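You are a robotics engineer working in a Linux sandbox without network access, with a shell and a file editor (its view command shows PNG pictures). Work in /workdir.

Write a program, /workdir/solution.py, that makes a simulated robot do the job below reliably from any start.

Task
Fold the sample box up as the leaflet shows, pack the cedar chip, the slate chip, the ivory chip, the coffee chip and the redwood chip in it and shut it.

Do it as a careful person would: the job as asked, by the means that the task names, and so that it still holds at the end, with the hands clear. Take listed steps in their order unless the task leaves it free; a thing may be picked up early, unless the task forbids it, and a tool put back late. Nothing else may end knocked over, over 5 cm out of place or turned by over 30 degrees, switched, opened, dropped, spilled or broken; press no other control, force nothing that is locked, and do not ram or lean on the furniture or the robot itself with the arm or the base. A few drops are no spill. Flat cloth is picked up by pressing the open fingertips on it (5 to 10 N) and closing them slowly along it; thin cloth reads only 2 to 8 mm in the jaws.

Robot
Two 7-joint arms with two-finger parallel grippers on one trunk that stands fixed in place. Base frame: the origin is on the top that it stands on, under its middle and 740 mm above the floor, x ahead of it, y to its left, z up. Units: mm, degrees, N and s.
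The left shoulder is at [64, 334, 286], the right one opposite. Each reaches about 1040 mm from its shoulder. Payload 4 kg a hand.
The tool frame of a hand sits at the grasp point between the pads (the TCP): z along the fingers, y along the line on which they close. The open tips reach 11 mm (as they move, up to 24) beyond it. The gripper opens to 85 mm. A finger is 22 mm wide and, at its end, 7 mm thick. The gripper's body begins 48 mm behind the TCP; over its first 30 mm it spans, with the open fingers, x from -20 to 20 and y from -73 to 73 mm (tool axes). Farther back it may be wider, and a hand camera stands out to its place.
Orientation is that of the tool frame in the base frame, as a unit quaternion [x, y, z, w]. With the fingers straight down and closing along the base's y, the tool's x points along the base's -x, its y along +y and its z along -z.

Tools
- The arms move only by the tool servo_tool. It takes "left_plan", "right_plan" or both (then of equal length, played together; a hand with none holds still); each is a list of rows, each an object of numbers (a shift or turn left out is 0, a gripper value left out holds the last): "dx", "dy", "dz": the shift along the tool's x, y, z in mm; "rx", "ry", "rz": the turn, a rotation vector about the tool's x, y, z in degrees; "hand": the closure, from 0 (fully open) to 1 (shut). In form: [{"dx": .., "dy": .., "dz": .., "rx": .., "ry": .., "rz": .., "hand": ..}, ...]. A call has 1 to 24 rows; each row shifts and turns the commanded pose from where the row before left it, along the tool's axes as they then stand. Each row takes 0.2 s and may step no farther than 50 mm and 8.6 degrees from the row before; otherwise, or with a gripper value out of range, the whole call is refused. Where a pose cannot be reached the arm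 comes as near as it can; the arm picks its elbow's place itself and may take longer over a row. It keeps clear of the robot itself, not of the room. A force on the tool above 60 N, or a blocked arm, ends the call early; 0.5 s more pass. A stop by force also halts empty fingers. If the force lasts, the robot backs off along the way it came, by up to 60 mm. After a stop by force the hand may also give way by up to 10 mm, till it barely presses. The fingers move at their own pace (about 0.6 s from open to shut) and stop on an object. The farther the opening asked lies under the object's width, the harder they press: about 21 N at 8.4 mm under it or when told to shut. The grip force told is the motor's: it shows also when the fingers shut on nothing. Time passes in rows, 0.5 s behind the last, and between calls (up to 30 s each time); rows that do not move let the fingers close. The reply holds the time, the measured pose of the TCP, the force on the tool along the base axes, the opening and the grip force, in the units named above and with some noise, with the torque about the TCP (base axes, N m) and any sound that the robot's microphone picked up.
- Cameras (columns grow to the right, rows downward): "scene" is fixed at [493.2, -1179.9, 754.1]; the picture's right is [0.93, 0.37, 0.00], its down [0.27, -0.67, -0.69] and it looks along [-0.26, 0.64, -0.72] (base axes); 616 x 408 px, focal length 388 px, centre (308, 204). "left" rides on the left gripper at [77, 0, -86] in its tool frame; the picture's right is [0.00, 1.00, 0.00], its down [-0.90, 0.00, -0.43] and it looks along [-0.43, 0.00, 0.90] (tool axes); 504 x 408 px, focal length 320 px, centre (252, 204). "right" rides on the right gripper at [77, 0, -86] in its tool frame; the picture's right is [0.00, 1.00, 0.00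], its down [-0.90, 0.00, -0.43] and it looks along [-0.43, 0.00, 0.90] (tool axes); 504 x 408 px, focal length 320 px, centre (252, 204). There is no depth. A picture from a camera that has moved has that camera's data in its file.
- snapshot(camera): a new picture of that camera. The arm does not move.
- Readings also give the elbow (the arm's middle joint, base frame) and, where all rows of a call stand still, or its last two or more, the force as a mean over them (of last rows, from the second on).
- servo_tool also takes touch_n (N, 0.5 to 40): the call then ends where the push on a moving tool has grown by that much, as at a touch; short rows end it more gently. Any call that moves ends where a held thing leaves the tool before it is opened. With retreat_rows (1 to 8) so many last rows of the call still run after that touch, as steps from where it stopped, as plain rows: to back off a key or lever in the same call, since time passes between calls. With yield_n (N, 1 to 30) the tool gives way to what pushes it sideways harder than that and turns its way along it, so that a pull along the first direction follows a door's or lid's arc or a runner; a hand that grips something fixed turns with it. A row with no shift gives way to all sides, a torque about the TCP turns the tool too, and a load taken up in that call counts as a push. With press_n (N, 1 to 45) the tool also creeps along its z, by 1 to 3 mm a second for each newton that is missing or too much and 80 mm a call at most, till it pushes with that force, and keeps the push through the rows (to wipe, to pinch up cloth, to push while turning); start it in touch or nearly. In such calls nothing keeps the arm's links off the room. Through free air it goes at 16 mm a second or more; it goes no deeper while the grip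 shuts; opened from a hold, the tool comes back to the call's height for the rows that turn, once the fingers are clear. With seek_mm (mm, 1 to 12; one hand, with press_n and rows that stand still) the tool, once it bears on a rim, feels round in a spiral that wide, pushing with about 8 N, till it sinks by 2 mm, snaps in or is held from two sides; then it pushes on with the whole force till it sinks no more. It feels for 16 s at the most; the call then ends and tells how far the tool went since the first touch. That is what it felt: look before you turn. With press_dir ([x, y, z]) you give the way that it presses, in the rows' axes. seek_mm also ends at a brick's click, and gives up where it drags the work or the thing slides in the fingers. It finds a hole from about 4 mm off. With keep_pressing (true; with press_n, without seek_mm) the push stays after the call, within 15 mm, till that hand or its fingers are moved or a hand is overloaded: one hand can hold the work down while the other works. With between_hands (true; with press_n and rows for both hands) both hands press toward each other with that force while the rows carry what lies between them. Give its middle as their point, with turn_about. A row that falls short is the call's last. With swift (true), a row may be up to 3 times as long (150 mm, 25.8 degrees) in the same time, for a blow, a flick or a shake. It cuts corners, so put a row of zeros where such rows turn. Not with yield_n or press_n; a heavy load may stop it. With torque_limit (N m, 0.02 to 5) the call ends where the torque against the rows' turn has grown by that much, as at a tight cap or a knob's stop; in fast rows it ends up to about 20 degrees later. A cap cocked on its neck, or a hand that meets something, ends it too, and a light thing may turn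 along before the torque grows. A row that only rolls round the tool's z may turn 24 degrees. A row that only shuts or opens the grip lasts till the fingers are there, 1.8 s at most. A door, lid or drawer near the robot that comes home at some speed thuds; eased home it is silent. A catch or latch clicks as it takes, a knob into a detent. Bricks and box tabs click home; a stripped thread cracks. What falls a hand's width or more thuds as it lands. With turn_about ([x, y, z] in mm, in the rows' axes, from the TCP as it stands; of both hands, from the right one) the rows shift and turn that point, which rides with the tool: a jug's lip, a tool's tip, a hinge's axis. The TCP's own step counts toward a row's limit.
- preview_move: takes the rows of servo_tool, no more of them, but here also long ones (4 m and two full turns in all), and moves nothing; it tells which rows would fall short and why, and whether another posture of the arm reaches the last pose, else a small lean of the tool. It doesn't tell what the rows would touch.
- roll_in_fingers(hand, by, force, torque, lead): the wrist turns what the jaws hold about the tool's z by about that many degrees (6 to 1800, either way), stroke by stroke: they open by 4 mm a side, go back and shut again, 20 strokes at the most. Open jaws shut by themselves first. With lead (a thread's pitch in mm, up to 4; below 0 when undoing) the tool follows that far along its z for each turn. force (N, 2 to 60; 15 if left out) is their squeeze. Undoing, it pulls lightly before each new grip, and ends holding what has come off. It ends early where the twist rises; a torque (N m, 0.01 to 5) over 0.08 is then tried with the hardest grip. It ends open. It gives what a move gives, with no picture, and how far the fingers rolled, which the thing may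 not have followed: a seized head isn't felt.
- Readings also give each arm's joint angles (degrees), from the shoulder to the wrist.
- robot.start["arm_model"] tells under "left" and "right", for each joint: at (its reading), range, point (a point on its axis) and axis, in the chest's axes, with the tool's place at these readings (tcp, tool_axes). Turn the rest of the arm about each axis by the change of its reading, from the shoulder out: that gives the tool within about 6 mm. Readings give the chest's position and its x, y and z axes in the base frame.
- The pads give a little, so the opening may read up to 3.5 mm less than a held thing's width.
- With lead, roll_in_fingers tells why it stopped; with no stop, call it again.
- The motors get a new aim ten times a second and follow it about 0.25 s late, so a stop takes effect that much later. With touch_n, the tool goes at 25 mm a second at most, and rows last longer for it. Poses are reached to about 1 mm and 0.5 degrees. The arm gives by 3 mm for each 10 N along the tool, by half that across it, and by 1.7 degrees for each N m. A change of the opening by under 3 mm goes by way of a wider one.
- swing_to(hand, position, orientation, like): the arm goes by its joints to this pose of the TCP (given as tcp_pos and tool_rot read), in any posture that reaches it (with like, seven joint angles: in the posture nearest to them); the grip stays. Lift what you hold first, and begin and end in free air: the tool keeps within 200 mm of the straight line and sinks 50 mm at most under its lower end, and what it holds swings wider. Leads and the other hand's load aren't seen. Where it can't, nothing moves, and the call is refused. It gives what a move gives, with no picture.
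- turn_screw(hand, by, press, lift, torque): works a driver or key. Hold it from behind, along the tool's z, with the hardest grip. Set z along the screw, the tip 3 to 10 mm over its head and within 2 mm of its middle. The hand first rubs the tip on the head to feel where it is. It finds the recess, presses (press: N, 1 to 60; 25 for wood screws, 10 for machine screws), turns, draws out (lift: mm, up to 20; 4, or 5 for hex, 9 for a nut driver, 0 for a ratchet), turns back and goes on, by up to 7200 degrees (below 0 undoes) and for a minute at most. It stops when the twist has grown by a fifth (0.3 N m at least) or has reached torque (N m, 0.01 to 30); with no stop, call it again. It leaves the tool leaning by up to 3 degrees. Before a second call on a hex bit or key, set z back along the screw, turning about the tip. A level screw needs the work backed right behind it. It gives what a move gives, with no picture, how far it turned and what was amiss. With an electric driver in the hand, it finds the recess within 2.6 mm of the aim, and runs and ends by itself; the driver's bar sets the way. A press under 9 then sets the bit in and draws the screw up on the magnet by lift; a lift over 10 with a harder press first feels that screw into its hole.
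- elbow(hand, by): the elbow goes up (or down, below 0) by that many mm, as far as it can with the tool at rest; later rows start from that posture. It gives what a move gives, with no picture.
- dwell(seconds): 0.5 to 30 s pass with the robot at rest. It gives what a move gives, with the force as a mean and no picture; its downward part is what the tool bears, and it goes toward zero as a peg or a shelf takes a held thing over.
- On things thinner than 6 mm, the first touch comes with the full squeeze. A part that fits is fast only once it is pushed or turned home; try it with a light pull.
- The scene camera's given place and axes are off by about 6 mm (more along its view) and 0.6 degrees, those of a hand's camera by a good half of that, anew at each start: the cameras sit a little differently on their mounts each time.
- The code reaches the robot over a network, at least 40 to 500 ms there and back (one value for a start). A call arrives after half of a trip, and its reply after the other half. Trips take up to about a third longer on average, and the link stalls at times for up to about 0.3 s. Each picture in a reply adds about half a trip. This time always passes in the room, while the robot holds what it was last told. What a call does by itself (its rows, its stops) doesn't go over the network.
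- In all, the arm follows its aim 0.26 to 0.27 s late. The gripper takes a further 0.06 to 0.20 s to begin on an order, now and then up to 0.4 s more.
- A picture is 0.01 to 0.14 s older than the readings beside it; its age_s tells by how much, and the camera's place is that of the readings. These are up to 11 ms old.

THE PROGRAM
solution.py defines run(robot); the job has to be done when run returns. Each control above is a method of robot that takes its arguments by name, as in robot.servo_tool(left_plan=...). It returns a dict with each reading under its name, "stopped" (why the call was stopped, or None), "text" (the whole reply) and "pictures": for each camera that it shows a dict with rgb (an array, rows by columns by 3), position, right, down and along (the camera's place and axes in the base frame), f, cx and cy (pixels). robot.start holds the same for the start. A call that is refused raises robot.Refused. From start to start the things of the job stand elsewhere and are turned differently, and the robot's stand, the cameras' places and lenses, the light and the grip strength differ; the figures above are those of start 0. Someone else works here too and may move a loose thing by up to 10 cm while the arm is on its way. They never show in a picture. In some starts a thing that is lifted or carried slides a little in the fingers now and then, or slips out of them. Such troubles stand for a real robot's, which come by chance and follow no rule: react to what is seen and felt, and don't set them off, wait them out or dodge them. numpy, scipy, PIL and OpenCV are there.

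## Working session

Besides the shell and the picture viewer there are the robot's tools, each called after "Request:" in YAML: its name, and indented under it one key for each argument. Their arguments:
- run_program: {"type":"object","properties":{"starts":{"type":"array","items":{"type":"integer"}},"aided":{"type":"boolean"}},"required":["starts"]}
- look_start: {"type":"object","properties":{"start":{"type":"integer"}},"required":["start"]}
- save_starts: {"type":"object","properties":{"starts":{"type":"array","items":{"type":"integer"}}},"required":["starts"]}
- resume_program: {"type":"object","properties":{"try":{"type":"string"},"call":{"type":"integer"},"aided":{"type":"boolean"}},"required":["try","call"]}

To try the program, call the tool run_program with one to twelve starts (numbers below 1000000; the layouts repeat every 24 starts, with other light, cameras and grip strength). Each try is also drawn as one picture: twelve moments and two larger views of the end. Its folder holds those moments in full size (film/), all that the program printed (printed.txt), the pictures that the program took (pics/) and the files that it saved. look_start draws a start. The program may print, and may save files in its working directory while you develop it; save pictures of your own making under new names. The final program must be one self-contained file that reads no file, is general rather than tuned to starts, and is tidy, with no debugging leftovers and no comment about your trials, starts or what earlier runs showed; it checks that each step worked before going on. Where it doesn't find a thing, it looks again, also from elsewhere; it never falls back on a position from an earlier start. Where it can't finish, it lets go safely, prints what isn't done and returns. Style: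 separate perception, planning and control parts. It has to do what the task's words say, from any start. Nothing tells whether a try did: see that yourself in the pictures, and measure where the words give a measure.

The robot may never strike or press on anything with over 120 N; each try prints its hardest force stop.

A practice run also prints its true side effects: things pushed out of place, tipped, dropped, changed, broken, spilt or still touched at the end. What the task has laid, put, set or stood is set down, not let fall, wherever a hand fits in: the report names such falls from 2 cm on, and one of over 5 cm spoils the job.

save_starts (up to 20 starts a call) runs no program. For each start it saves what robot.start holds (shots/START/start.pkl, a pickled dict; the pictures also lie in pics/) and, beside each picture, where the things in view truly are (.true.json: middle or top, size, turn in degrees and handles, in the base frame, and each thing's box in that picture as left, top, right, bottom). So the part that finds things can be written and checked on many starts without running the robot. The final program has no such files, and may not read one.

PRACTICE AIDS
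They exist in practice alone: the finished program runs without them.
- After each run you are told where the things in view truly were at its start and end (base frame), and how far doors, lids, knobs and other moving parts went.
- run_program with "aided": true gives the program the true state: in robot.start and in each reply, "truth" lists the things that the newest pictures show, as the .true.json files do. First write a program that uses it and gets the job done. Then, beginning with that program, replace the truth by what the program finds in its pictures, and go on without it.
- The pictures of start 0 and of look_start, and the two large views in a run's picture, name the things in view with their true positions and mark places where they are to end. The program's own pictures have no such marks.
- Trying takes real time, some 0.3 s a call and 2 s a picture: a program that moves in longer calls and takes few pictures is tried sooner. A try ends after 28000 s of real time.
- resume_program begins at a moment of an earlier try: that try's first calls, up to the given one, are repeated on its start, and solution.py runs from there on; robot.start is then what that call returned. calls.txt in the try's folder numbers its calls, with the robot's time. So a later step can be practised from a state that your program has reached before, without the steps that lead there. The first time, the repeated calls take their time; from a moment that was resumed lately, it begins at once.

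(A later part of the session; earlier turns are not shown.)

```bash
cd /workdir; cat src/e_job.py
```

```text
# ======================================================================================
# The job
# ======================================================================================

CHIP_COUNT, SQUEEZE = 5, 25.0
CLEAR_BOX, CLEAR_CHIP = 0.66, 0.65
GOOD_ENOUGH, BEARABLE = 22.0, 50.0


class Moved(Trouble):
    """A thing is not where the plan had it."""


class Worker:
    """Keeps track of the box, the chips and the room, and brings the hands and the box where a step needs them."""

    def __init__(self, robot):
        self.planner = Planner(robot.start)
        self.hands = Hands(robot, self.planner)
        self.mounts = {camera: np.zeros(6) for camera in MOUNT_PLAY}
        self.box = self.leaflet = self.table_colours = self.laden = self.lost_at = None
        self.packed = []

    # ---- looking ---------------------------------------------------------------------

    def view(self, camera, picture=None):
        picture = picture or self.hands.picture(camera)
        parts = [part for hand, arm in self.planner.arms.items()
                 for part in (self.hands.body(hand), arm.column())]
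        return View(camera, picture, tuple(map(np.concatenate, zip(*parts))), self.mounts)

    def view_of(self, target, way, distance, hands=HANDS):
        """A hand camera's picture of the target, taken about along `way`; None if no hand gets there."""
        choices = [(cost + 0.02 * np.linalg.norm(pose[0] - self.hands.aim[hand][0]), hand, pose) for hand in hands
                   for cost, pose in self.planner.lookouts(hand, target, way, distance, OPEN, self.plates())[:3]]
        for _, hand, pose in sorted(choices, key=lambda choice: choice[0]):
            try:
                self.travel(hand, pose)
                return self.view(hand)
            except Trouble as trouble:
                print("Looking from elsewhere:", trouble)
        return None

    def survey(self):
        """Finds the blank, the room and the chips, and how the cameras sit on their mounts."""
        views = [self.view(camera, picture) for camera, picture in self.hands.robot.start["pictures"].items()]
        views.sort(key=lambda view: view.camera != "scene")
        for attempt in range(3):
            self.box = self.search_blank(views)
            colour = table_colour(views[:1], self.box)
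            self.leaflet, _ = find_leaflet(views[:1], [colour], self.box.origin)
            table = find_table(views[:1], [colour], self.box, self.leaflet, self.planner.feet)
            self.planner.room = Room(self.planner.feet, self.leaflet, table)
            views = self.tour()
            if self.calibrated(views, attempt):
                return self.map_table(views)
            views = [view for view in (self.view("scene"), self.view_of(self.box.origin, -UP, 520)) if view]
        raise Trouble("the flat blank is not found")

    def search_blank(self, views):
        box, share = find_blank(views[:1])
        if share < 0.8:
            box, share = find_blank(views)
        return box

    def tour(self):
        """Pictures of the blank by all the cameras, and of the table round it."""
        views = [self.view_of(self.box.point(spot), 0.4 * heading(azimuth) - UP, 430, [hand]) for hand in HANDS
                 for spot, azimuth in (((0, -40, 0), 0), ((0, 170, 0), 120), ((0, 40, 0), 240))]
        views += [self.view_of(spot, -UP, 470) for spot in self.planner.survey_spots(self.box)]
        return [view for view in views if view] + [self.view("scene")]

    def calibrated(self, views, spare):
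        """Fits the blank and the cameras' mounts; False if more than `spare` pictures show it elsewhere."""
        self.box = fit_box(self.box, views, cameras=tuple(MOUNT_PLAY))
        shares = [share for share in (agreement(self.box, [view], least=60) for view in views) if share > 0]
        if len(shares) > spare and sorted(shares)[spare] > 0.5:
            return True
        self.mounts.update(dict.fromkeys(MOUNT_PLAY, np.zeros(6)))
        return False

    def map_table(self, views):
        planner = self.planner
        self.table_colours = {camera: table_colour([view for view in views if view.camera == camera] or views, self.box)
                              for camera in MOUNT_PLAY}
        table = find_table(views, self.tables_in(views), self.box, self.leaflet, planner.feet)
        planner.room = Room(planner.feet, self.leaflet, table)
        views = views[-1:] + self.seek_chips(views[:-1])
        clutter = find_clutter(views, self.tables_in(views), table, self.plates() + [chip.block for chip in planner.chips])
        planner.room = Room(planner.feet, self.leaflet, table, clutter)

    def tables_in(self, views):
        return [self.table_colours[view.camera] for view in views]

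    def missing(self):
        return CHIP_COUNT - len(self.packed) - len(self.planner.chips)

    def seek_chips(self, views, near=None):
        """Finds the chips that are not accounted for, with more pictures till they all show; gives the pictures."""
        planner, known = self.planner, list(self.planner.chips)

        def outlooks():
            for reach, azimuth in ((0, 0), (60, 180), *((140, azimuth) for azimuth in (45, 225, 135, 315))):
                middle = np.mean([chip.centre for chip in planner.chips] or [self.box.origin], 0) if near is None else near
                yield middle + reach * heading(azimuth), 0.25 * heading(azimuth + 90) - UP, 400
            for spot in (self.box.origin, *planner.survey_spots(self.box)):
                yield spot, -UP, 450

        for outlook in itertools.chain([None], outlooks()):
            views = views + [view for view in [outlook and self.view_of(*outlook)] if view]
            found = chips_on_table(views, self.tables_in(views), planner.room.table, self.leaflet)
            if near is not None:
                found += chips_on_card(views, self.box)
            others = [chip.centre[:2] for chip in known] + [self.box.point(chip.centre)[:2] for chip in self.packed]
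            new = [chip for clearness, chip in found
                   if clearness > CLEAR_CHIP and all(np.linalg.norm(chip.centre[:2] - place) > 38 for place in others)]
            planner.chips = (known + new)[:CHIP_COUNT - len(self.packed)]
            if not self.missing():
                break
        return views

    def locate(self, views, creases=()):
        """Fits the box to the pictures; False if they do not bear the fit out."""
        box, share = track_box(self.box, views, creases)
        if share >= CLEAR_BOX:
            self.box = box
        return share >= CLEAR_BOX

    def glance(self, *hands, creases=()):
        return self.locate([self.view(camera) for camera in ("scene", *hands)], creases)

    def inspect(self, *creases):
        """Takes a good look at the box, and at how far the named creases stand."""
        target, way, views = self.box.point([0, 20, 0]), -UP, []
        if creases:
            target = np.mean([middle for middle, _, _ in self.box.plates(creases)], 0)
            slant = -0.9 if creases[0] == "lid flap" else 0.0 if "lid" in creases[-1] else 0.4
            way = slant * unit((self.box.origin - target) * [1, 1, 0]) - UP
        for distance, swing in ((340, 0 * UP), (450, 0.4 * heading(0)), (450, 0.4 * heading(120)), (520, 0.4 * heading(240))):
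            views += [view for view in [self.view_of(target, way + swing, distance)] if view]
            if self.locate(views + [self.view("scene")], creases):
                return
        raise Trouble("the box is not to be seen")

    def keep_track(self, hand):
        if not self.glance(hand):
            self.inspect()

    def expect(self, angles):
        self.box = self.box.folded(angles)

    # ---- getting there ---------------------------------------------------------------

    def plates(self):
        """The box's panels and the chips in it, as blocks."""
        return self.box.plates() + placed_blocks(self.box, [chip.block for chip in self.packed])

    def travel(self, hand, goal):
        """Takes a hand through free air to a pose, with the other hand out of its way."""
        laden = self.laden == hand
        goal = opened(goal, SQUEEZE) if laden else goal

        def route(body):
            return self.planner.route(hand, self.hands.aim[hand], goal, self.plates(), body, 50.0 * laden)

        self.hands.settle(hand)
        path = None
        if body_gap(*self.planner.body(hand, [goal]), self.hands.body(other(hand))) > 10:
            with contextlib.suppress(Trouble):
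                path = route(self.hands.body(other(hand)))
        if not path:
            self.make_way(other(hand), route(None))
            path = route(self.hands.body(other(hand)))
        self.hands.cruise(hand, path, laden)

    def make_way(self, hand, poses, plates=()):
        """Moves an idle hand off if it is near the other one's poses, or near the plates."""
        planner, spheres = self.planner, self.hands.body(hand)
        poses = poses[::len(poses) // 20 + 1] + poses[-1:]
        if body_gap(*spheres, planner.body(other(hand), poses)) >= 40 and block_gap(*spheres, plates) >= 25:
            return
        self.hands.settle(hand)
        now, busy = self.hands.aim[hand], planner.body(other(hand), poses + [self.hands.aim[other(hand)]])
        for goal in planner.waiting_poses(hand, now, [*self.plates(), *plates], busy)[:12:3]:
            try:
                path = planner.route(hand, now, goal, self.plates(), self.hands.body(other(hand)))
            except Trouble:
                continue
            return self.hands.cruise(hand, path)
        raise Trouble(f"the {hand} hand cannot get out of the way")

    def stand_by(self, shares, poses=(), plates=()):
        """Brings the hands to where their shares begin, and makes sure that the box is still where it was."""
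        planned = self.box

        def line_up():
            if len(shares) == 1:
                self.make_way(other(shares[0].hand), [*shares[0].poses(planned), *poses], plates=plates)
            for share in shares[::-1]:
                self.travel(share.hand, share.poses(planned)[0])
            for share in shares[1:]:
                if np.linalg.norm(self.hands.aim[share.hand][0] - share.poses(planned)[0][0]) > 10:
                    self.travel(share.hand, share.poses(planned)[0])

        line_up()
        seen = self.glance(shares[0].hand)
        if not seen:
            self.inspect()
        if np.linalg.norm(self.box.origin - planned.origin) > 15 or abs(wrap(self.box.yaw - planned.yaw)) > 5:
            raise Moved("the box has moved")
        if not seen:
            line_up()

    def arrange(self, steps, line_up=True):
        """Slides the box till one of the steps can be done, and brings the hands there; gives its key and shares."""
        for _ in range(8):
            try:
                self.recover_chips()
                options = {key: self.planner.assign(step, self.box) for key, step in steps.items()}
                key = min(options, key=lambda key: options[key][0])
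                cost, shares = options[key]
                if cost > GOOD_ENOUGH and self.improve(steps.values(), cost):
                    continue
                if not shares:
                    raise Trouble("there is no place on the table for this step")
                if line_up:
                    self.stand_by(shares, plates=placed_blocks(self.box, steps[key].plates))
                return key, shares
            except Moved as moved:
                print("Planning anew:", moved)
        raise Trouble("the box could not be brought into place")

    def improve(self, steps, cost):
        """Slides the box to a place where a step costs clearly less, or sets a chip aside that is in the way of that."""
        shape = self.box.moved(0, 0, 0)
        standing = [side for side in SIDES if self.box.angles[side] > 60]
        parts = [gripping(shape, side) for side in standing] or [dragging(shape)]
        moves = Moves(self.planner, self.box, parts, bool(standing))
        cost, place = moves.best_place(steps, cost - 5)
        if cost > BEARABLE and self.planner.chips and self.box.angles["lid flap"] < 70:
            with self.planner.only([]):
                free = Moves(self.planner, self.box, parts, bool(standing))
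                better = free.best_place(steps, cost - 20)[1]
                if better is not None:
                    way = [stop for _, stops in free.legs(better) for stop in stops] + [free.places[better]]
            if better is not None:
                self.clear(np.concatenate([self.box.moved(*stop).edge_points() for stop in way]))
                return True
        for grip, places in moves.legs(place) if place is not None else ():
            self.slide(grip, places)
        return place is not None

    def slide(self, grip, places):
        hand, hands = grip.hand, self.hands
        states = [self.box.moved(*place) for place in places]
        poses = [grip.poses(state)[-1] for state in states]
        self.stand_by([grip], poses, [plate for state in states[::3] for plate in state.plates()])
        over, closing = grip.path(self.box)
        if grip.part.panel:
            self.take_side(hand, over + closing)
            hands.go(hand, poses[1:] + poses[-1:], 22, holding=True)
            self.box = states[-1]
            self.leave_side(grip, grip.part.panel)
        else:
            hands.go(hand, over + closing)
            hands.press(hand, 10, 6)
            hands.go(hand, [shifted(hands.aim[hand], place.origin - states[0].origin) for place in states[1:]], 10)
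            hands.lift(hand, 120)
            self.box = states[-1]
        self.keep_track(hand)

    def take_side(self, hand, poses):
        self.hands.go(hand, poses + poses[-1:] * 2, 18)
        if not 1 < self.hands.width(hand) < 7:
            raise Trouble("the fingers missed the side")

    def leave_side(self, share, side):
        self.expect({side: 89})
        over, closing, *_ = share.path(self.box)
        self.hands.arrive(share.hand, closing[-1:] * 4 + closing[:1] * 3 + over, 22)

    def back_off(self):
        """Lets go of whatever the fingers hold and draws both hands clear."""
        hands = self.hands
        for hand in HANDS:
            try:
                hands.resync(hand)
                if self.laden == hand and hands.holds(hand):
                    hands.go(hand, [lifted(hands.aim[hand], 15 - hands.aim[hand][0][2])], 5, touch_n=3.0)
                    self.lost_at = hands.aim[hand][0] * [1, 1, 0]
                pose = hands.aim[hand]
                if pose[0][2] < 200:
                    pose = opened(pose, min(hands.width(hand) + 16, OPEN) if hands.width(hand) > 1 else 0.0)
                    away = shifted(pose, -45 * pose[1][:, 2])
                    hands.arrive(hand, [pose] * 3 + [away, lifted(away, max(150 - away[0][2], 20))], 15)
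            except Trouble as trouble:
                print("While backing off:", trouble)
< truncated lines 300-327 >
... near the `busy` points, or else the nearest one."""
        near = KDTree(busy)
        chips = sorted(self.planner.chips, key=lambda chip: near.query(chip.centre)[0])
        for chip in chips[:max(sum(near.query(chip.centre)[0] < 55 for chip in chips), 1)]:
            self.set_aside(chip, busy)

    def set_aside(self, chip, busy):
        hand, grip, there, turned = self.planner.store(chip, self.plates(), busy)
        with self.carrying(hand, chip, grip, chip_path(there, grip, turned)):
            self.put(hand, chip_path(there, grip, turned))
        self.planner.chips.append(fit_chip([self.view(hand)], there)[0])

    @contextlib.contextmanager
    def carrying(self, hand, chip, grip, poses):
        """Picks a chip up for a way through the poses, and puts it back if that fails."""
        ways = self.planner.picks(hand, chip, self.plates()) if chip in self.planner.chips else {}
        if grip not in ways:
            raise Moved("the chip cannot be taken that way any more")
        path = chip_path(chip, grip, ways[grip][1])
        self.make_way(other(hand), path + poses)
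        self.travel(hand, path[0])
        seen, clearness = fit_chip([self.view(hand)], chip)
        self.planner.chips.remove(chip)
        self.lost_at = chip.centre
        if clearness < CLEAR_CHIP:
            raise Moved("the chip is not where it was")
        path = chip_path(seen, grip, ways[grip][1])
        self.pick(hand, path, CHIP[int(grip[2])])
        self.laden = hand
        try:
            self.hands.go(hand, [opened(pose, SQUEEZE) for pose in path[-2::-1]], 25, holding=True)
            yield
            self.lost_at = None
        except Trouble:
            if self.hands.holds(hand):
                self.put(hand, path)
            else:
                self.laden, self.lost_at = None, self.hands.aim[hand][0] * [1, 1, 0]
            raise

    def pick(self, hand, path, span):
        hands = self.hands
        hands.go(hand, [lifted(path[-1], 35)])
        if hands.go(hand, path[-1:], 10, touch_n=8.0):
            raise Trouble("a finger came down on something beside the chip")
        hands.go(hand, [opened(path[-1], SQUEEZE)] * 5)
        if abs(hands.width(hand) - span + 1.5) > 4:
            raise Trouble("the fingers did not get the chip")

    def put(self, hand, poses):
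        """Carries the chip over its place, lowers it till it touches, and lets go."""
        hands, (over, near, down) = self.hands, (opened(pose, SQUEEZE) for pose in poses)
        self.travel(hand, over)
        if not hands.go(hand, [near], 20, holding=True, touch_n=6.0):
            hands.go(hand, [lifted(down, -22)], 4, holding=True, touch_n=3.0)
        if not hands.holds(hand) or hands.aim[hand][0][2] > down[0][2] + 14:
            hands.arrive(hand, [over], 25)
            raise Trouble("the chip did not get down to its place")
        down = opened(hands.aim[hand], poses[-1][2])
        hands.arrive(hand, [down] * 4 + [lifted(down, 25), poses[0]], 25)
        self.laden = None


class Job(Worker):
    """The leaflet's steps, the packing and the shutting, each checked and repeated if need be."""

    def stages(self):
        return {"finding the things": self.survey, "folding up the sides": self.fold_sides,
                "rolling the front wall": self.fold_front, "folding the back and the lid": self.fold_back,
                "packing the chips": self.pack, "shutting the box": self.shut}

    def fold_sides(self):
        self.crease(SIDES, raising_side, self.raise_side, 72)

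    def fold_front(self):
        self.crease(("left front ear", "right front ear"), turning_ear, self.turn_ear, 72)
        self.crease(("front wall",), tilting, self.tilt, 10)
        self.crease(SIDES, squaring, self.square, None)
        self.crease(("inner wall",), lambda shape, _: rolling(shape), self.roll, 85)
        self.crease(("wall top",), lambda shape, _: clinching(shape), self.clinch, None)

    def fold_back(self):
        self.crease(("left back ear", "right back ear"), turning_ear, self.turn_ear, 72)
        self.crease(("back wall",), tilting, self.tilt, 15)
        self.crease((*WINGS, "lid flap"), crimping, self.crimp, 36)
        self.crease(("lid flap",), lambda shape, _: flattening(shape), self.flatten, 86)

    def shut(self):
        self.crease(("lid",), lambda shape, _: creasing_lid(shape), self.crease_lid, 8)
        self.crease(("lid",), lambda shape, _: tucking(shape), self.tuck, 38)
        self.crease(("lid",), lambda shape, _: pressing(shape), self.press_lid, 86)

    def crease(self, panels, plan, action, least):
        """Works on the panels till each is folded by at least so much, or, without `least`, till each was worked on."""
        waiting, failures = list(panels), 0
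        while waiting := [panel for panel in waiting if least is None or self.box.angles[panel] < least]:
            steps = {panel: plan(self.box.moved(0, 0, 0), panel) for panel in waiting}
            for part in (part for step in steps.values() for part in step.parts):
                part.costs = part.costs + 5 * failures * self.planner.rng.normal(size=len(part.costs))
            panel = waiting[0]
            try:
                panel, shares = self.arrange(steps)
                action(panel, *shares)
                if least is not None and self.box.angles[panel] < least:
                    raise Trouble(f"it stands at {self.box.angles[panel]:.0f} degrees")
                waiting.remove(panel)
            except Trouble as trouble:
                failures += 1
                if failures > 3 + 2 * len(panels):
                    raise Trouble(f"the {panel} is not folded: {trouble}")
                print(f"Trying the {panel} again:", trouble)
                self.back_off()
                self.inspect(*limb(panel))

    def hold(self, holder, worker, force):
        over, down = holder.path(self.box)
        self.hands.go(holder.hand, over + down, 20)
        self.hands.press(holder.hand, force, keep_pressing=True)
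        self.glance(worker.hand)

    def raise_side(self, side, worker, holder):
        hand, hands = worker.hand, self.hands
        self.hold(holder, worker, 24)
        if self.box.angles[side] < 12:
            over, beside, *_ = worker.path(self.box)
            hands.arrive(hand, over + beside, 20)
            self.lift_edge(hand, side, stylus(self.box, side, *worker.variant, True))
            self.expect({side: 20})
            if not self.glance(hand, holder.hand, creases=[side]) or self.box.angles[side] < 12:
                raise Trouble("the finger slipped off the edge")
        over, _, folding, away = worker.path(self.box)
        hands.arrive(hand, over + folding[:1], 20)
        hands.go(hand, folding, 6)
        hands.dwell(10)
        hands.arrive(hand, away, 15)
        hands.lift(holder.hand)
        self.expect({side: 86} | dict.fromkeys(family(side)[1:], -18))
        self.inspect(*family(side))

    def lift_edge(self, hand, side, pose, push=16.0):
        """Feels for the table, pushes against the card's edge till the pads bite, and lifts it."""
        hands, outward, height = self.hands, self.box.crease(side)[1], -2.0
        for _ in range(4):
            hands.go(hand, [pose(WALL + 5, height)], 4)
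            if hands.force(hand)[2] > 4:
                break
            height -= 3
        else:
            raise Trouble("the finger found no table beside the edge")
        depth = 0.4 * push
        for _ in range(7):
            height += np.clip((hands.force(hand)[2] - 6) / 2.6, -2, 2)
            hands.go(hand, [pose(WALL - depth, height)], 4)
            missing = push - hands.force(hand) @ outward + 0.4 * max(hands.force(hand)[2], 0)
            if missing < 1:
                break
            depth += min(1.2 * missing, 6)
        height = min(height + max(hands.force(hand)[2], 0) / 2.6, 0)
        hands.go(hand, [pose(WALL * cosd(a) - depth - min(a / 8, 2), WALL * sind(a) + height) for a in (0, 15, 30, 45)], 3)
        hands.arrive(hand, [pose(WALL + 10, 24), pose(WALL + 10, 70)], 12)

    def turn_ear(self, ear, worker, holder):
        self.hold(holder, worker, 18)
        over, folding, away = worker.path(self.box)
        self.hands.go(worker.hand, over + folding, 15)
        self.hands.dwell(8)
        self.hands.arrive(worker.hand, away, 20)
        self.hands.lift(holder.hand)
        self.expect({ear: 88})
        self.inspect(ear)

    def tilt(self, wall, worker):
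        over, closing, rocking = worker.path(self.box)
        self.take_side(worker.hand, over + closing)
        self.hands.go(worker.hand, rocking, 8, holding=True)
        self.hands.dwell(6)
        self.hands.go(worker.hand, rocking[::-1] + closing[-1:], 8, holding=True)
        self.leave_side(worker, SIDES[int(worker.variant[0] > 0)])
        self.expect({wall: 27})
        self.inspect(wall)

    def square(self, side, worker):
        self.take_side(worker.hand, worker.poses(self.box))
        self.leave_side(worker, side)

    def roll(self, _, worker, holder):
        self.hold(holder, worker, 24)
        over, raising, rolling_in, rocking, away = worker.path(self.box)
        self.hands.go(worker.hand, over + raising, 9)
        for first in range(0, len(rolling_in), 3):
            self.hands.go(worker.hand, rolling_in[first:first + 3], 10)
            if self.hands.force(worker.hand)[2] > 25:
                raise Trouble("the inner wall does not go down")
        double = self.rock_shut(worker.hand, rocking)
        self.hands.arrive(worker.hand, away, 20)
        self.hands.lift(holder.hand)
        if not double:
            raise Trouble("the inner wall does not come up to the front wall")
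        self.expect({"front wall": 90, "wall top": 80, "inner wall": 100})
        self.keep_track(worker.hand)

    def rock_shut(self, hand, rocking):
        """Rocks the squeezing fingers, which lets the tabs creep along the base, till the wall is double."""
        raised = 0.0
        for _ in range(10):
            if self.hands.width(hand) > 11:
                self.hands.go(hand, [lifted(pose, raised) for pose in rocking])
                raised = np.clip(raised + self.hands.force(hand)[2] / 4, -3, 6)
        return 7.5 < self.hands.width(hand) < 13

    def clinch(self, _, worker):
        over, squeezing, rocking, opening, onto = worker.path(self.box)
        self.hands.go(worker.hand, over + squeezing, 15)
        self.hands.dwell(2)
        if not self.rock_shut(worker.hand, rocking):
            raise Trouble("the front wall is not double")
        self.hands.go(worker.hand, opening + onto, 15)
        self.hands.press(worker.hand, 15, 12)
        self.hands.lift(worker.hand)
        self.expect(dict.fromkeys((*SIDES, "left front ear", "right front ear"), 90) | {"wall top": 82, "inner wall": 98})
        self.keep_track(worker.hand)

    def crimp(self, panel, worker):
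        over, closing, folding, away = worker.path(self.box)
        self.hands.go(worker.hand, over + closing, 12)
        if not 1 < self.hands.width(worker.hand) < 14:
            raise Trouble("the fingers missed the edge")
        self.hands.go(worker.hand, folding, 15)
        self.hands.dwell(5)
        self.hands.arrive(worker.hand, away, 15)
        self.expect({panel: 55})
        self.inspect(panel)

    def flatten(self, flap, worker, holder):
        self.box = self.box.folded({}, "back wall")
        try:
            self.hold(holder, worker, 18)
            over, folding, away = worker.path(self.box)
            self.hands.go(worker.hand, over + folding, 8)
            self.hands.dwell(10)
            self.hands.arrive(worker.hand, away, 15)
            self.hands.resync(holder.hand)
            self.hands.arrive(holder.hand, holder.poses(self.box)[::-1], 12)
        finally:
            self.box = self.box.folded({}, "base")
        self.expect({flap: 96})
        self.inspect(flap)

    def pack(self):
        for _ in range(CHIP_COUNT + 10):
            try:
                if self.missing() and not self.planner.chips and self.lost_at is None:
                    self.lost_at = self.box.point([0, -250, 0])
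                self.recover_chips()
                if not self.planner.chips:
                    break
                self.pack_one()
            except Trouble as trouble:
                print("Trying a chip again:", trouble)
                self.back_off()
                self.inspect()
        if len(self.packed) < CHIP_COUNT:
            raise Trouble(f"only {len(self.packed)} chips are in the box")

    def pack_one(self):
        shape = self.box.moved(0, 0, 0)
        picks = {(chip, hand): self.planner.picks(hand, chip, []) for chip in self.planner.chips for hand in HANDS}
        for slot in free_slots(self.packed):
            steps = {key: packing(shape, slot, self.packed, *key, ways) for key, ways in picks.items() if ways}
            if any(len(step.parts[0].costs) for step in steps.values()):
                break
        else:
            return self.clear(self.box.edge_points())
        (chip, hand), (share,) = self.arrange(steps, line_up=False)
        with self.carrying(hand, chip, tuple(share.variant[:3]), share.poses(self.box)):
            self.stand_by([share])
            self.put(hand, share.poses(self.box))
        seen, clearness = fit_chip([self.view(hand)], slot_place(self.box, slot))
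        self.count_as_packed(seen if clearness > CLEAR_CHIP else slot_place(self.box, slot))

    def crease_lid(self, lid, worker, stop):
        before, there = stop.path(self.box)
        self.hands.go(stop.hand, before + there, 15)
        over, folding, away = worker.path(self.box)
        self.hands.go(worker.hand, over + folding, 12)
        self.hands.dwell(10)
        self.hands.arrive(worker.hand, away, 15)
        self.hands.arrive(stop.hand, there[:1] + before)
        self.expect({"back wall": 52, lid: 19})
        self.inspect("back wall", lid)

    def tuck(self, lid, *shares):
        self.glance(*HANDS)
        over, rising, down, away = zip(*(share.path(self.box) for share in shares))
        for stretch, step in ((over, 20), (rising, 15), (down, 10), (away, 12)):
            self.hands.move({share.hand: poses for share, poses in zip(shares, stretch)}, step)
        self.expect({"back wall": 89, lid: 68, "left lid wing": 87, "right lid wing": 87})
        self.inspect("back wall", lid)

    def press_lid(self, lid, worker):
        over, down, away = worker.path(self.box)
        self.hands.go(worker.hand, over + down, 9)
        self.hands.dwell(15)
        self.hands.arrive(worker.hand, away, 15)
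        self.expect({"back wall": 90, lid: 90})
        self.inspect(lid)


def run(robot):
    job = Job(robot)
    stages = job.stages()
    try:
        for name in list(stages):
            stages[name]()
            del stages[name]
    except (Trouble, robot.Refused) as trouble:
        print(f"Not done: {', '.join(stages)} ({trouble}).")
    job.back_off()
```

```bash
cd /workdir; sed -n 296,330p src/e_job.py; cat src/d_ctl.py; cat dev/aid.py; sort -k2 -n /tmp/mem.txt | tail -2
```

```text
                    away = shifted(pose, -45 * pose[1][:, 2])
                    hands.arrive(hand, [pose] * 3 + [away, lifted(away, max(150 - away[0][2], 20))], 15)
            except Trouble as trouble:
                print("While backing off:", trouble)
        self.laden = None

    # ---- the chips -------------------------------------------------------------------

    def recover_chips(self):
        """Looks for a chip that was dropped or moved, and takes it off the card if it lies there."""
        if self.lost_at is None:
            return
        near, self.lost_at = self.lost_at, None
        self.seek_chips([], near)
        if self.missing() and covers("base", self.box.local(near)[:2], 15):
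            print("A chip fell into the box.")
            self.count_as_packed(Chip(near + UP * CHIP[2] / 2, self.box.yaw))
        for chip in [chip for chip in self.planner.chips if chip.centre[2] > CHIP[2] / 2 + 1]:
            try:
                self.set_aside(chip, self.box.edge_points())
            except Trouble as trouble:
                print("A chip stays where it fell:", trouble)
                self.back_off()
                if chip in self.planner.chips and covers("base", self.box.local(chip.centre)[:2]):
                    self.planner.chips.remove(chip)
                    self.count_as_packed(chip)

    def count_as_packed(self, chip):
        self.packed.append(Chip(self.box.local(chip.centre), chip.yaw - self.box.yaw))

    def clear(self, busy):
        """Sets aside the chips that lie near the `busy` points, or else the nearest one."""
        near = KDTree(busy)
        chips = sorted(self.planner.chips, key=lambda chip: near.query(chip.centre)[0])
        for chip in chips[:max(sum(near.query(chip.centre)[0] < 55 for chip in chips), 1)]:


# ======================================================================================
# Control
# ======================================================================================

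class Hands:
    """Turns poses into servo rows and keeps the latest readings."""

    def __init__(self, robot, planner):
        self.robot, self.planner, self.arms, self.reading = robot, planner, planner.arms, robot.start
        self.aim = {hand: self.pose(hand) for hand in HANDS}
        self.clicks = 0

    def note(self, reply):
        if "left_tcp_pos" in reply:
            self.reading = reply
        self.clicks += sum(line.count("click") for line in reply["text"].splitlines() if "heard" in line)
        return reply

    def pose(self, hand):
        return (np.array(self.reading[hand + "_tcp_pos"], float),
                Rotation.from_quat(self.reading[hand + "_tool_rot"]).as_matrix(), self.width(hand))

    def body(self, hand):
        return self.arms[hand].spheres(*self.pose(hand), np.array(self.reading[hand + "_elbow"], float))

    def force(self, hand):
        return np.array(self.reading[hand + "_force"], float)

    def width(self, hand):
        return float(np.clip(self.reading[hand + "_width"], 0, OPEN))

    def holds(self, hand):
        """Whether the fingers press on something thicker than card."""
        return self.width(hand) > max(self.aim[hand][2] + 8, 15) and self.reading[hand + "_gripper_force"] > 5

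    def picture(self, camera):
        return self.note(self.robot.snapshot(camera=camera))["pictures"][camera]

    def dwell(self, seconds):
        self.note(self.robot.dwell(seconds=seconds))

    def waypoints(self, paths, step):
        """Equally long paths, cut into poses that are one row apart."""
        last, points = dict(self.aim), []
        for poses in zip(*paths.values()):
            spins = [Rotation.from_matrix(last[hand][1].T @ pose[1]).as_rotvec(degrees=True) for hand, pose in zip(paths, poses)]
            count = int(max(np.ceil(max(np.linalg.norm(pose[0] - last[hand][0]) / step, np.linalg.norm(spin) / 8.0, 1))
                            for hand, pose, spin in zip(paths, poses, spins)))
            for t in np.arange(1, count) / count:
                points.append({hand: (last[hand][0] * (1 - t) + pose[0] * t,
                                      last[hand][1] @ turn(spin, np.linalg.norm(spin) * t), last[hand][2])
                               for hand, pose, spin in zip(paths, poses, spins)})
            points.append(dict(zip(paths, poses)))
            last |= points[-1]
        return points

    def rows(self, hand, points):
        rows = []
        for (p, rot, _), (q, goal, width) in itertools.pairwise([self.aim[hand]] + [point[hand] for point in points]):
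            values = [*(q - p) @ rot, *Rotation.from_matrix(rot.T @ goal).as_rotvec(degrees=True), np.clip(1 - width / OPEN, 0, 1)]
            rows.append(dict(zip(("dx", "dy", "dz", "rx", "ry", "rz", "hand"), map(float, values))))
        return rows

    def forecast(self, hand, points):
        """Row by row: how far the elbow strays from the planned posture, and the arm's gaps to the room and the other arm."""
        arm, joints, body, rows = self.arms[hand], np.array(self.reading[hand + "_joint angles"]), self.body(other(hand)), []
        for pose in (point[hand] for point in points):
            joints, elbow = arm.follow(joints, pose)
            centres, radii = (part[LINKS] for part in arm.spheres(*pose, elbow))
            stray = np.linalg.norm(elbow - arm.posture(*pose[:2])[0]) + 100 * (joints[5] < 9 or abs(joints[6]) > 173)
            rows.append((stray, (self.planner.room.gap(centres) - radii).min(), body_gap(centres, radii, body)))
        return np.array(rows).T

    def rows_in_shape(self, hand, points, free):
        """Sees to it that the elbow is where the planner counts on it, and tells for how many rows it stays so."""
        for again in (False, True):
            stray, *gaps = self.forecast(hand, points[:24])
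            amiss = (stray > (50 if free else 80)) | (stray > 15) & (np.min(gaps, 0) < 12)
            count = np.append(amiss, True).argmax()
            if count >= min(3, len(points)):
                return count
            if not again:
                self.reshape(hand) if free else self.note(self.robot.elbow(hand=hand, by=300))
        if gaps[0][:3].min() < -8 and stray[:3].max() > 15:
            raise Trouble(f"the {hand} elbow would touch something")
        return 3

    def reshape(self, hand):
        """In free air, brings the arm to the planned posture."""
        p, rot, width = self.aim[hand]
        if self.reading[hand + "_joint angles"][5] < 0:
            p = p + UP * max(300 - p[2], 0)
        try:
            self.note(self.robot.swing_to(hand=hand, position=p.tolist(), like=self.arms[hand].joints((p, rot)).tolist(),
                                          orientation=Rotation.from_matrix(rot).as_quat().tolist()))
        except self.robot.Refused:
            self.note(self.robot.elbow(hand=hand, by=300))
        self.aim[hand] = opened(self.pose(hand), width)

    def settle(self, hand):
        """Reshapes the arm if it is not in the planned posture."""
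        if self.forecast(hand, [self.aim])[0, 0] > 20:
            self.reshape(hand)

    def move(self, paths, step=45.0, holding=False, free=False, **options):
        """Runs one or both hands through their poses; True if a touch ended the move early."""
        points = self.waypoints(paths, step)
        while points:
            count = 24 if options else min(self.rows_in_shape(hand, points, free) for hand in paths)
            batch = points[:count]
            reply = self.note(self.robot.servo_tool(**{hand + "_plan": self.rows(hand, batch) for hand in paths}, **options))
            stopped, points = reply["stopped"] or "", points[count:]
            self.aim |= batch[-1]
            if not (stopped or options or "out of reach" in reply["text"] or "short by" in reply["text"]):
                continue
            for hand in paths:
                self.resync(hand)
            if "left the tool" in stopped and not holding:
                row = re.search(r"row (\d+)", stopped)
                points = batch[int(row.group(1)) if row else count:] + points
            elif stopped and "touch_n" in options and "as much as was asked" in stopped:
                return True
            elif stopped or not options and max(np.linalg.norm(self.aim[hand][0] - batch[-1][hand][0]) for hand in paths) > 12:
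                raise Trouble(f"the move of the {' and '.join(paths)} hand ended early: {stopped or 'out of reach'}")
            if points:
                points = self.waypoints({hand: [point[hand] for point in points] for hand in paths}, 48.0)
        return False

    def go(self, hand, poses, step=45.0, **options):
        return self.move({hand: poses}, step, **options)

    def arrive(self, hand, poses, step=45.0, **options):
        """A move that ends in free air, where the reading tells the true aim."""
        self.go(hand, list(poses) + [poses[-1]] * 2, step, **options)
        self.aim[hand] = opened(self.pose(hand), poses[-1][2])

    def cruise(self, hand, poses, holding=False):
        """A move through free air that ends in the planned posture."""
        self.arrive(hand, poses, holding=holding, free=True)
        self.settle(hand)

    def resync(self, hand):
        """Takes the pose that the arm is told to hold from its measured pose and its give under load."""
        p, rot, _ = self.pose(hand)
        self.aim[hand] = p - rot @ (rot.T @ self.force(hand) * [0.15, 0.15, 0.35]), rot, self.aim[hand][2]

    def press(self, hand, force, rows=8, **options):
        """Pushes straight down with a set force."""
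        self.go(hand, [self.aim[hand]] * rows, press_n=float(force),
                press_dir=[float(v) for v in -self.aim[hand][1][2]], **options)

    def lift(self, hand, height=70.0):
        """Eases off what the hand presses on and rises."""
        self.resync(hand)
        self.arrive(hand, [lifted(self.aim[hand], up) for up in (6, 12, height)])

import pickle,time,traceback,os,sys,glob,builtins
LOG=open('log.txt','w'); say=builtins.print
def print(*a,**k): say(*a,file=LOG,flush=True)
np.set_printoptions(precision=1,suppress=True,linewidth=250)
AB=lambda n:''.join(w[0] for w in n.split()) if n!='lid' else 'lid'
class Dev(Job):
    CHEAT=True
    def __init__(s,robot):
        super().__init__(robot); s.T={}; s.fresh=set(); note=s.hands.note; s.n=-1; s.k=0; s.maxf={h:0 for h in HANDS}; s.t0=time.process_time()
        def n2(rep):
            s.n+=1
            for t in rep.get('truth',[]) or []: s.T[t['name']]=t; s.fresh.add(t['name'])
            if rep.get('stopped') and 'was asked' not in rep['stopped']: print(f'  [{s.n}] STOP',rep['stopped'][:110],[rep[h+'_joint angles'] for h in HANDS])
            for l in rep['text'].splitlines():
                if s.n and ('heard' in l or 'short' in l or 'reach' in l) and not l.endswith('can: row 1'): print(f'  [{s.n}] TEXT',l[-120:],*([] if 'heard' in l else [rep[h+'_joint angles'] for h in HANDS]))
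            for h in HANDS:
                if h+'_force' in rep: s.maxf[h]=max(s.maxf[h],np.linalg.norm(rep[h+'_force']))
            return note(rep)
        s.hands.note=n2; n2(robot.start)
        for name in 'raise_side turn_ear tilt square roll clinch crimp flatten crease_lid tuck press_lid slide pack_one set_aside'.split(): setattr(s,name,s.traced(name,getattr(s,name)))
    def traced(s,name,f):
        def g(*a):
            s.save(); s.maxf={h:0 for h in HANDS}
            d=[x if isinstance(x,str) else (x.hand[0],x.variant.astype(int).tolist()) if isinstance(x,Share) else x if isinstance(x,tuple) else x.centre if isinstance(x,Chip) else x[-1] if name=='slide' else '' for x in a]
            print(f'[{s.n}] {name}',*d,flush=True); r=f(*a); print(f'    -> F {s.maxf["left"]:.0f} {s.maxf["right"]:.0f} |',s.angles(),flush=True); return r
        return g
    def true_angles(s): return {p:abs(s.T['sample box '+p]['now'])*np.sign(s.T['sample box '+p]['now']) for p in NET if 'sample box '+p in s.T and 'now' in s.T['sample box '+p]}
    def angles(s): return ' '.join(f'{AB(p)}{a:.0f}' for p,a in s.true_angles().items() if abs(a)>2)
    def save(s):
        r=s.planner.room; b=s.box
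        pickle.dump(dict(box=(b.origin,b.yaw,b.angles),chips=[(c.centre,c.yaw) for c in s.planner.chips],mounts=s.mounts,T=s.T,aim=s.hands.aim,extra=s.extra()),open(f'state{s.n}.pkl','wb'))
    def extra(s): return [(c.centre,c.yaw) for c in s.packed]
    def view(s,camera,picture=None):
        picture=picture or s.hands.picture(camera); v=super().view(camera,picture); v.picture=picture; return v
    def packv(s,views): return [(v.camera,{k:(cv2.imencode('.png',x)[1] if k=='rgb' else x) for k,x in v.picture.items()},v.body) for v in views]
    def do(s):
        for f in s.stages().values(): f()
        s.back_off()
    def calibrated(s,views,spare):
        pickle.dump(dict(views=s.packv(views),T=s.T,box=(s.box.origin,s.box.yaw),leaflet=(s.leaflet.origin,bearing(s.leaflet.axes[:,0]))),open('survey.pkl','wb'))
        r=super().calibrated(views,spare); print('calibrated',r,[round(agreement(s.box,[v],least=60),2) for v in views]); return r
    def map_table(s,views):
        super().map_table(views); t=s.T.get('sample box'); P=s.planner
        pickle.dump(dict(room=(P.room.field,P.room.flat_field,P.room.table.yaw,P.room.table.reaches),colours=s.table_colours,leaflet=(s.leaflet.origin,bearing(s.leaflet.axes[:,0]))),open('room.pkl','wb'))
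        if t: print('survey',len(views),(s.box.origin-t['centre'])[:2],'%.1f'%wrap(s.box.yaw-t['yaw']),P.room.table.yaw,P.room.table.reaches,s.chip_err(P.chips))
    def chip_err(s,chips):
        TC=[v['centre'] for n,v in s.T.items() if 'chip' in n]
        return [round(min(np.linalg.norm(c.centre-x) for x in TC)) for c in chips] if TC else ''
    def seek_chips(s,views,near=None):
        n=s.n; v=super().seek_chips(views,near)
        if near is not None or s.n>n:
            print(f'  [{n}-{s.n}] seek',near,len(v),'missing',s.missing(),s.chip_err(s.planner.chips)); pickle.dump(dict(views=s.packv(v),T=s.T,mounts=s.mounts,box=(s.box.origin,s.box.yaw,s.box.angles)),open(f'seek{s.n}.pkl','wb'))
        return v
    def count_as_packed(s,chip):
        super().count_as_packed(chip); print(f'  [{s.n}] packed',s.packed[-1].centre,'%.0f'%wrap(s.packed[-1].yaw),s.chip_err([chip]))
    def locate(s,views,creases=()):
        b=s.box; s.k+=1; t=s.T.get('sample box'); fresh=s.fresh; s.fresh=set()
        pickle.dump(dict(views=s.packv(views),box=(b.origin,b.yaw,b.angles,b.rests_on),creases=creases,T=s.T,fresh=fresh,mounts=s.mounts,n=s.n),open(f'loc{s.n:04d}.pkl','wb'))
        ok=super().locate(views,creases); e=s.box.origin-b.origin
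        if not ok: print(f'  [{s.n}] SEE unsure',[v.camera for v in views]); return ok
        if np.linalg.norm(e)>8 or abs(wrap(s.box.yaw-b.yaw))>3: print(f'  [{s.n}] box shifted',e[:2],'%.0f'%wrap(s.box.yaw-b.yaw))
        if t and b.rests_on=='base':
            A={c:a for c,a in s.true_angles().items() if 'sample box '+c in fresh}; e=(s.box.origin-t['centre'])[:2]; y=wrap(s.box.yaw-t['yaw'])
            ea={AB(c):(round(s.box.angles[c]),round(A[c])) for c in A if abs(s.box.angles[c]-A[c])>(6 if c in creases else 14) and (c in creases or s.box.angles[c])}
            if np.linalg.norm(e)>4 or abs(y)>1.5 or ea: print(f'  [{s.n}] SEE err',e,'%.1f'%y,ea)
            if s.CHEAT and (np.linalg.norm(e)>8 or abs(y)>3 or any(abs(s.box.angles[c]-A[c])>15 for c in creases if c in A)):
                print('  CHEATED'); s.box=Box(t['centre'],t['yaw'],s.box.angles|{c:A[c] for c in creases if c in A})
        return ok
class Shim:
    def __init__(s,robot,start): s.r=robot; s.start=start
    def __getattr__(s,k): return getattr(s.r,k)
def resume(robot,name,n,state=None):
    d='/workdir/runs/'+name; k=int(name.split('start')[1])%24; st=pickle.load(open(f'/workdir/shots/{k}/start.pkl','rb'))
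    J=Dev(Shim(robot,st)); J.hands.note(robot.start); J.n=n; J.hands.aim={h:J.hands.pose(h) for h in HANDS}
    R=pickle.load(open(d+'/room.pkl','rb')); pickle.dump(R,open('room.pkl','wb')); r=J.planner.room; r.field,r.flat_field=R['room'][:2]; r.table=Table(*R['room'][2:]); J.table_colours=R['colours']; J.leaflet=Leaflet(R['leaflet'][0][:2],R['leaflet'][1])
    m=state or max(x for x in (int(f.split('state')[-1][:-4]) for f in glob.glob(d+'/state*.pkl')) if x<=n); S=pickle.load(open(f'{d}/state{m}.pkl','rb'))
    J.box=Box(*S['box']); J.planner.chips=[Chip(*c) for c in S['chips']]; J.mounts.update(S['mounts']); J.T=S['T']|J.T if False else dict(S['T'])
    J.packed=[Chip(*c) for c in S['extra']]
    if m==n: J.hands.aim={h:opened(J.hands.pose(h),S['aim'][h][2]) for h in HANDS}
    return J
def share(J,step,i,hand,variant):
    part=step.parts[i]; sh=Share(hand,part,0); sh.variant=np.array(variant,float); return sh
def guarded(J,f):
    try: f(); say('DONE')
    except Exception: print(f'[{J.n}] FAIL',traceback.format_exc()[-700:]); say('FAIL',traceback.format_exc().splitlines()[-1][:200])
    say('calls',J.n,'cpu %.0f'%(time.process_time()-J.t0),J.angles())
def run(robot):
    J=Dev(robot); guarded(J,J.do)
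def verbose(J,h,chunk=3,n=30,pic=True):
    H=J.hands; go=H.go
    def g(hand,poses,step=45.,**o):
        if hand!=h or o: return go(hand,poses,step,**o)
        for i in range(0,len(poses),chunk):
            go(hand,poses[i:i+chunk],step)
            if pic: J.view(h)
            print(f'   [{J.n}]',J.box.local(H.pose(h)[0]+H.pose(h)[1][:,2]*tip_reach(H.width(h))),'w%.1f'%H.width(h),H.force(h)@J.box.axes,J.angles()[:n])
    H.go=g
06:48:11 1688 2296 0.61 
06:45:06 1759 2225 0.84 
```

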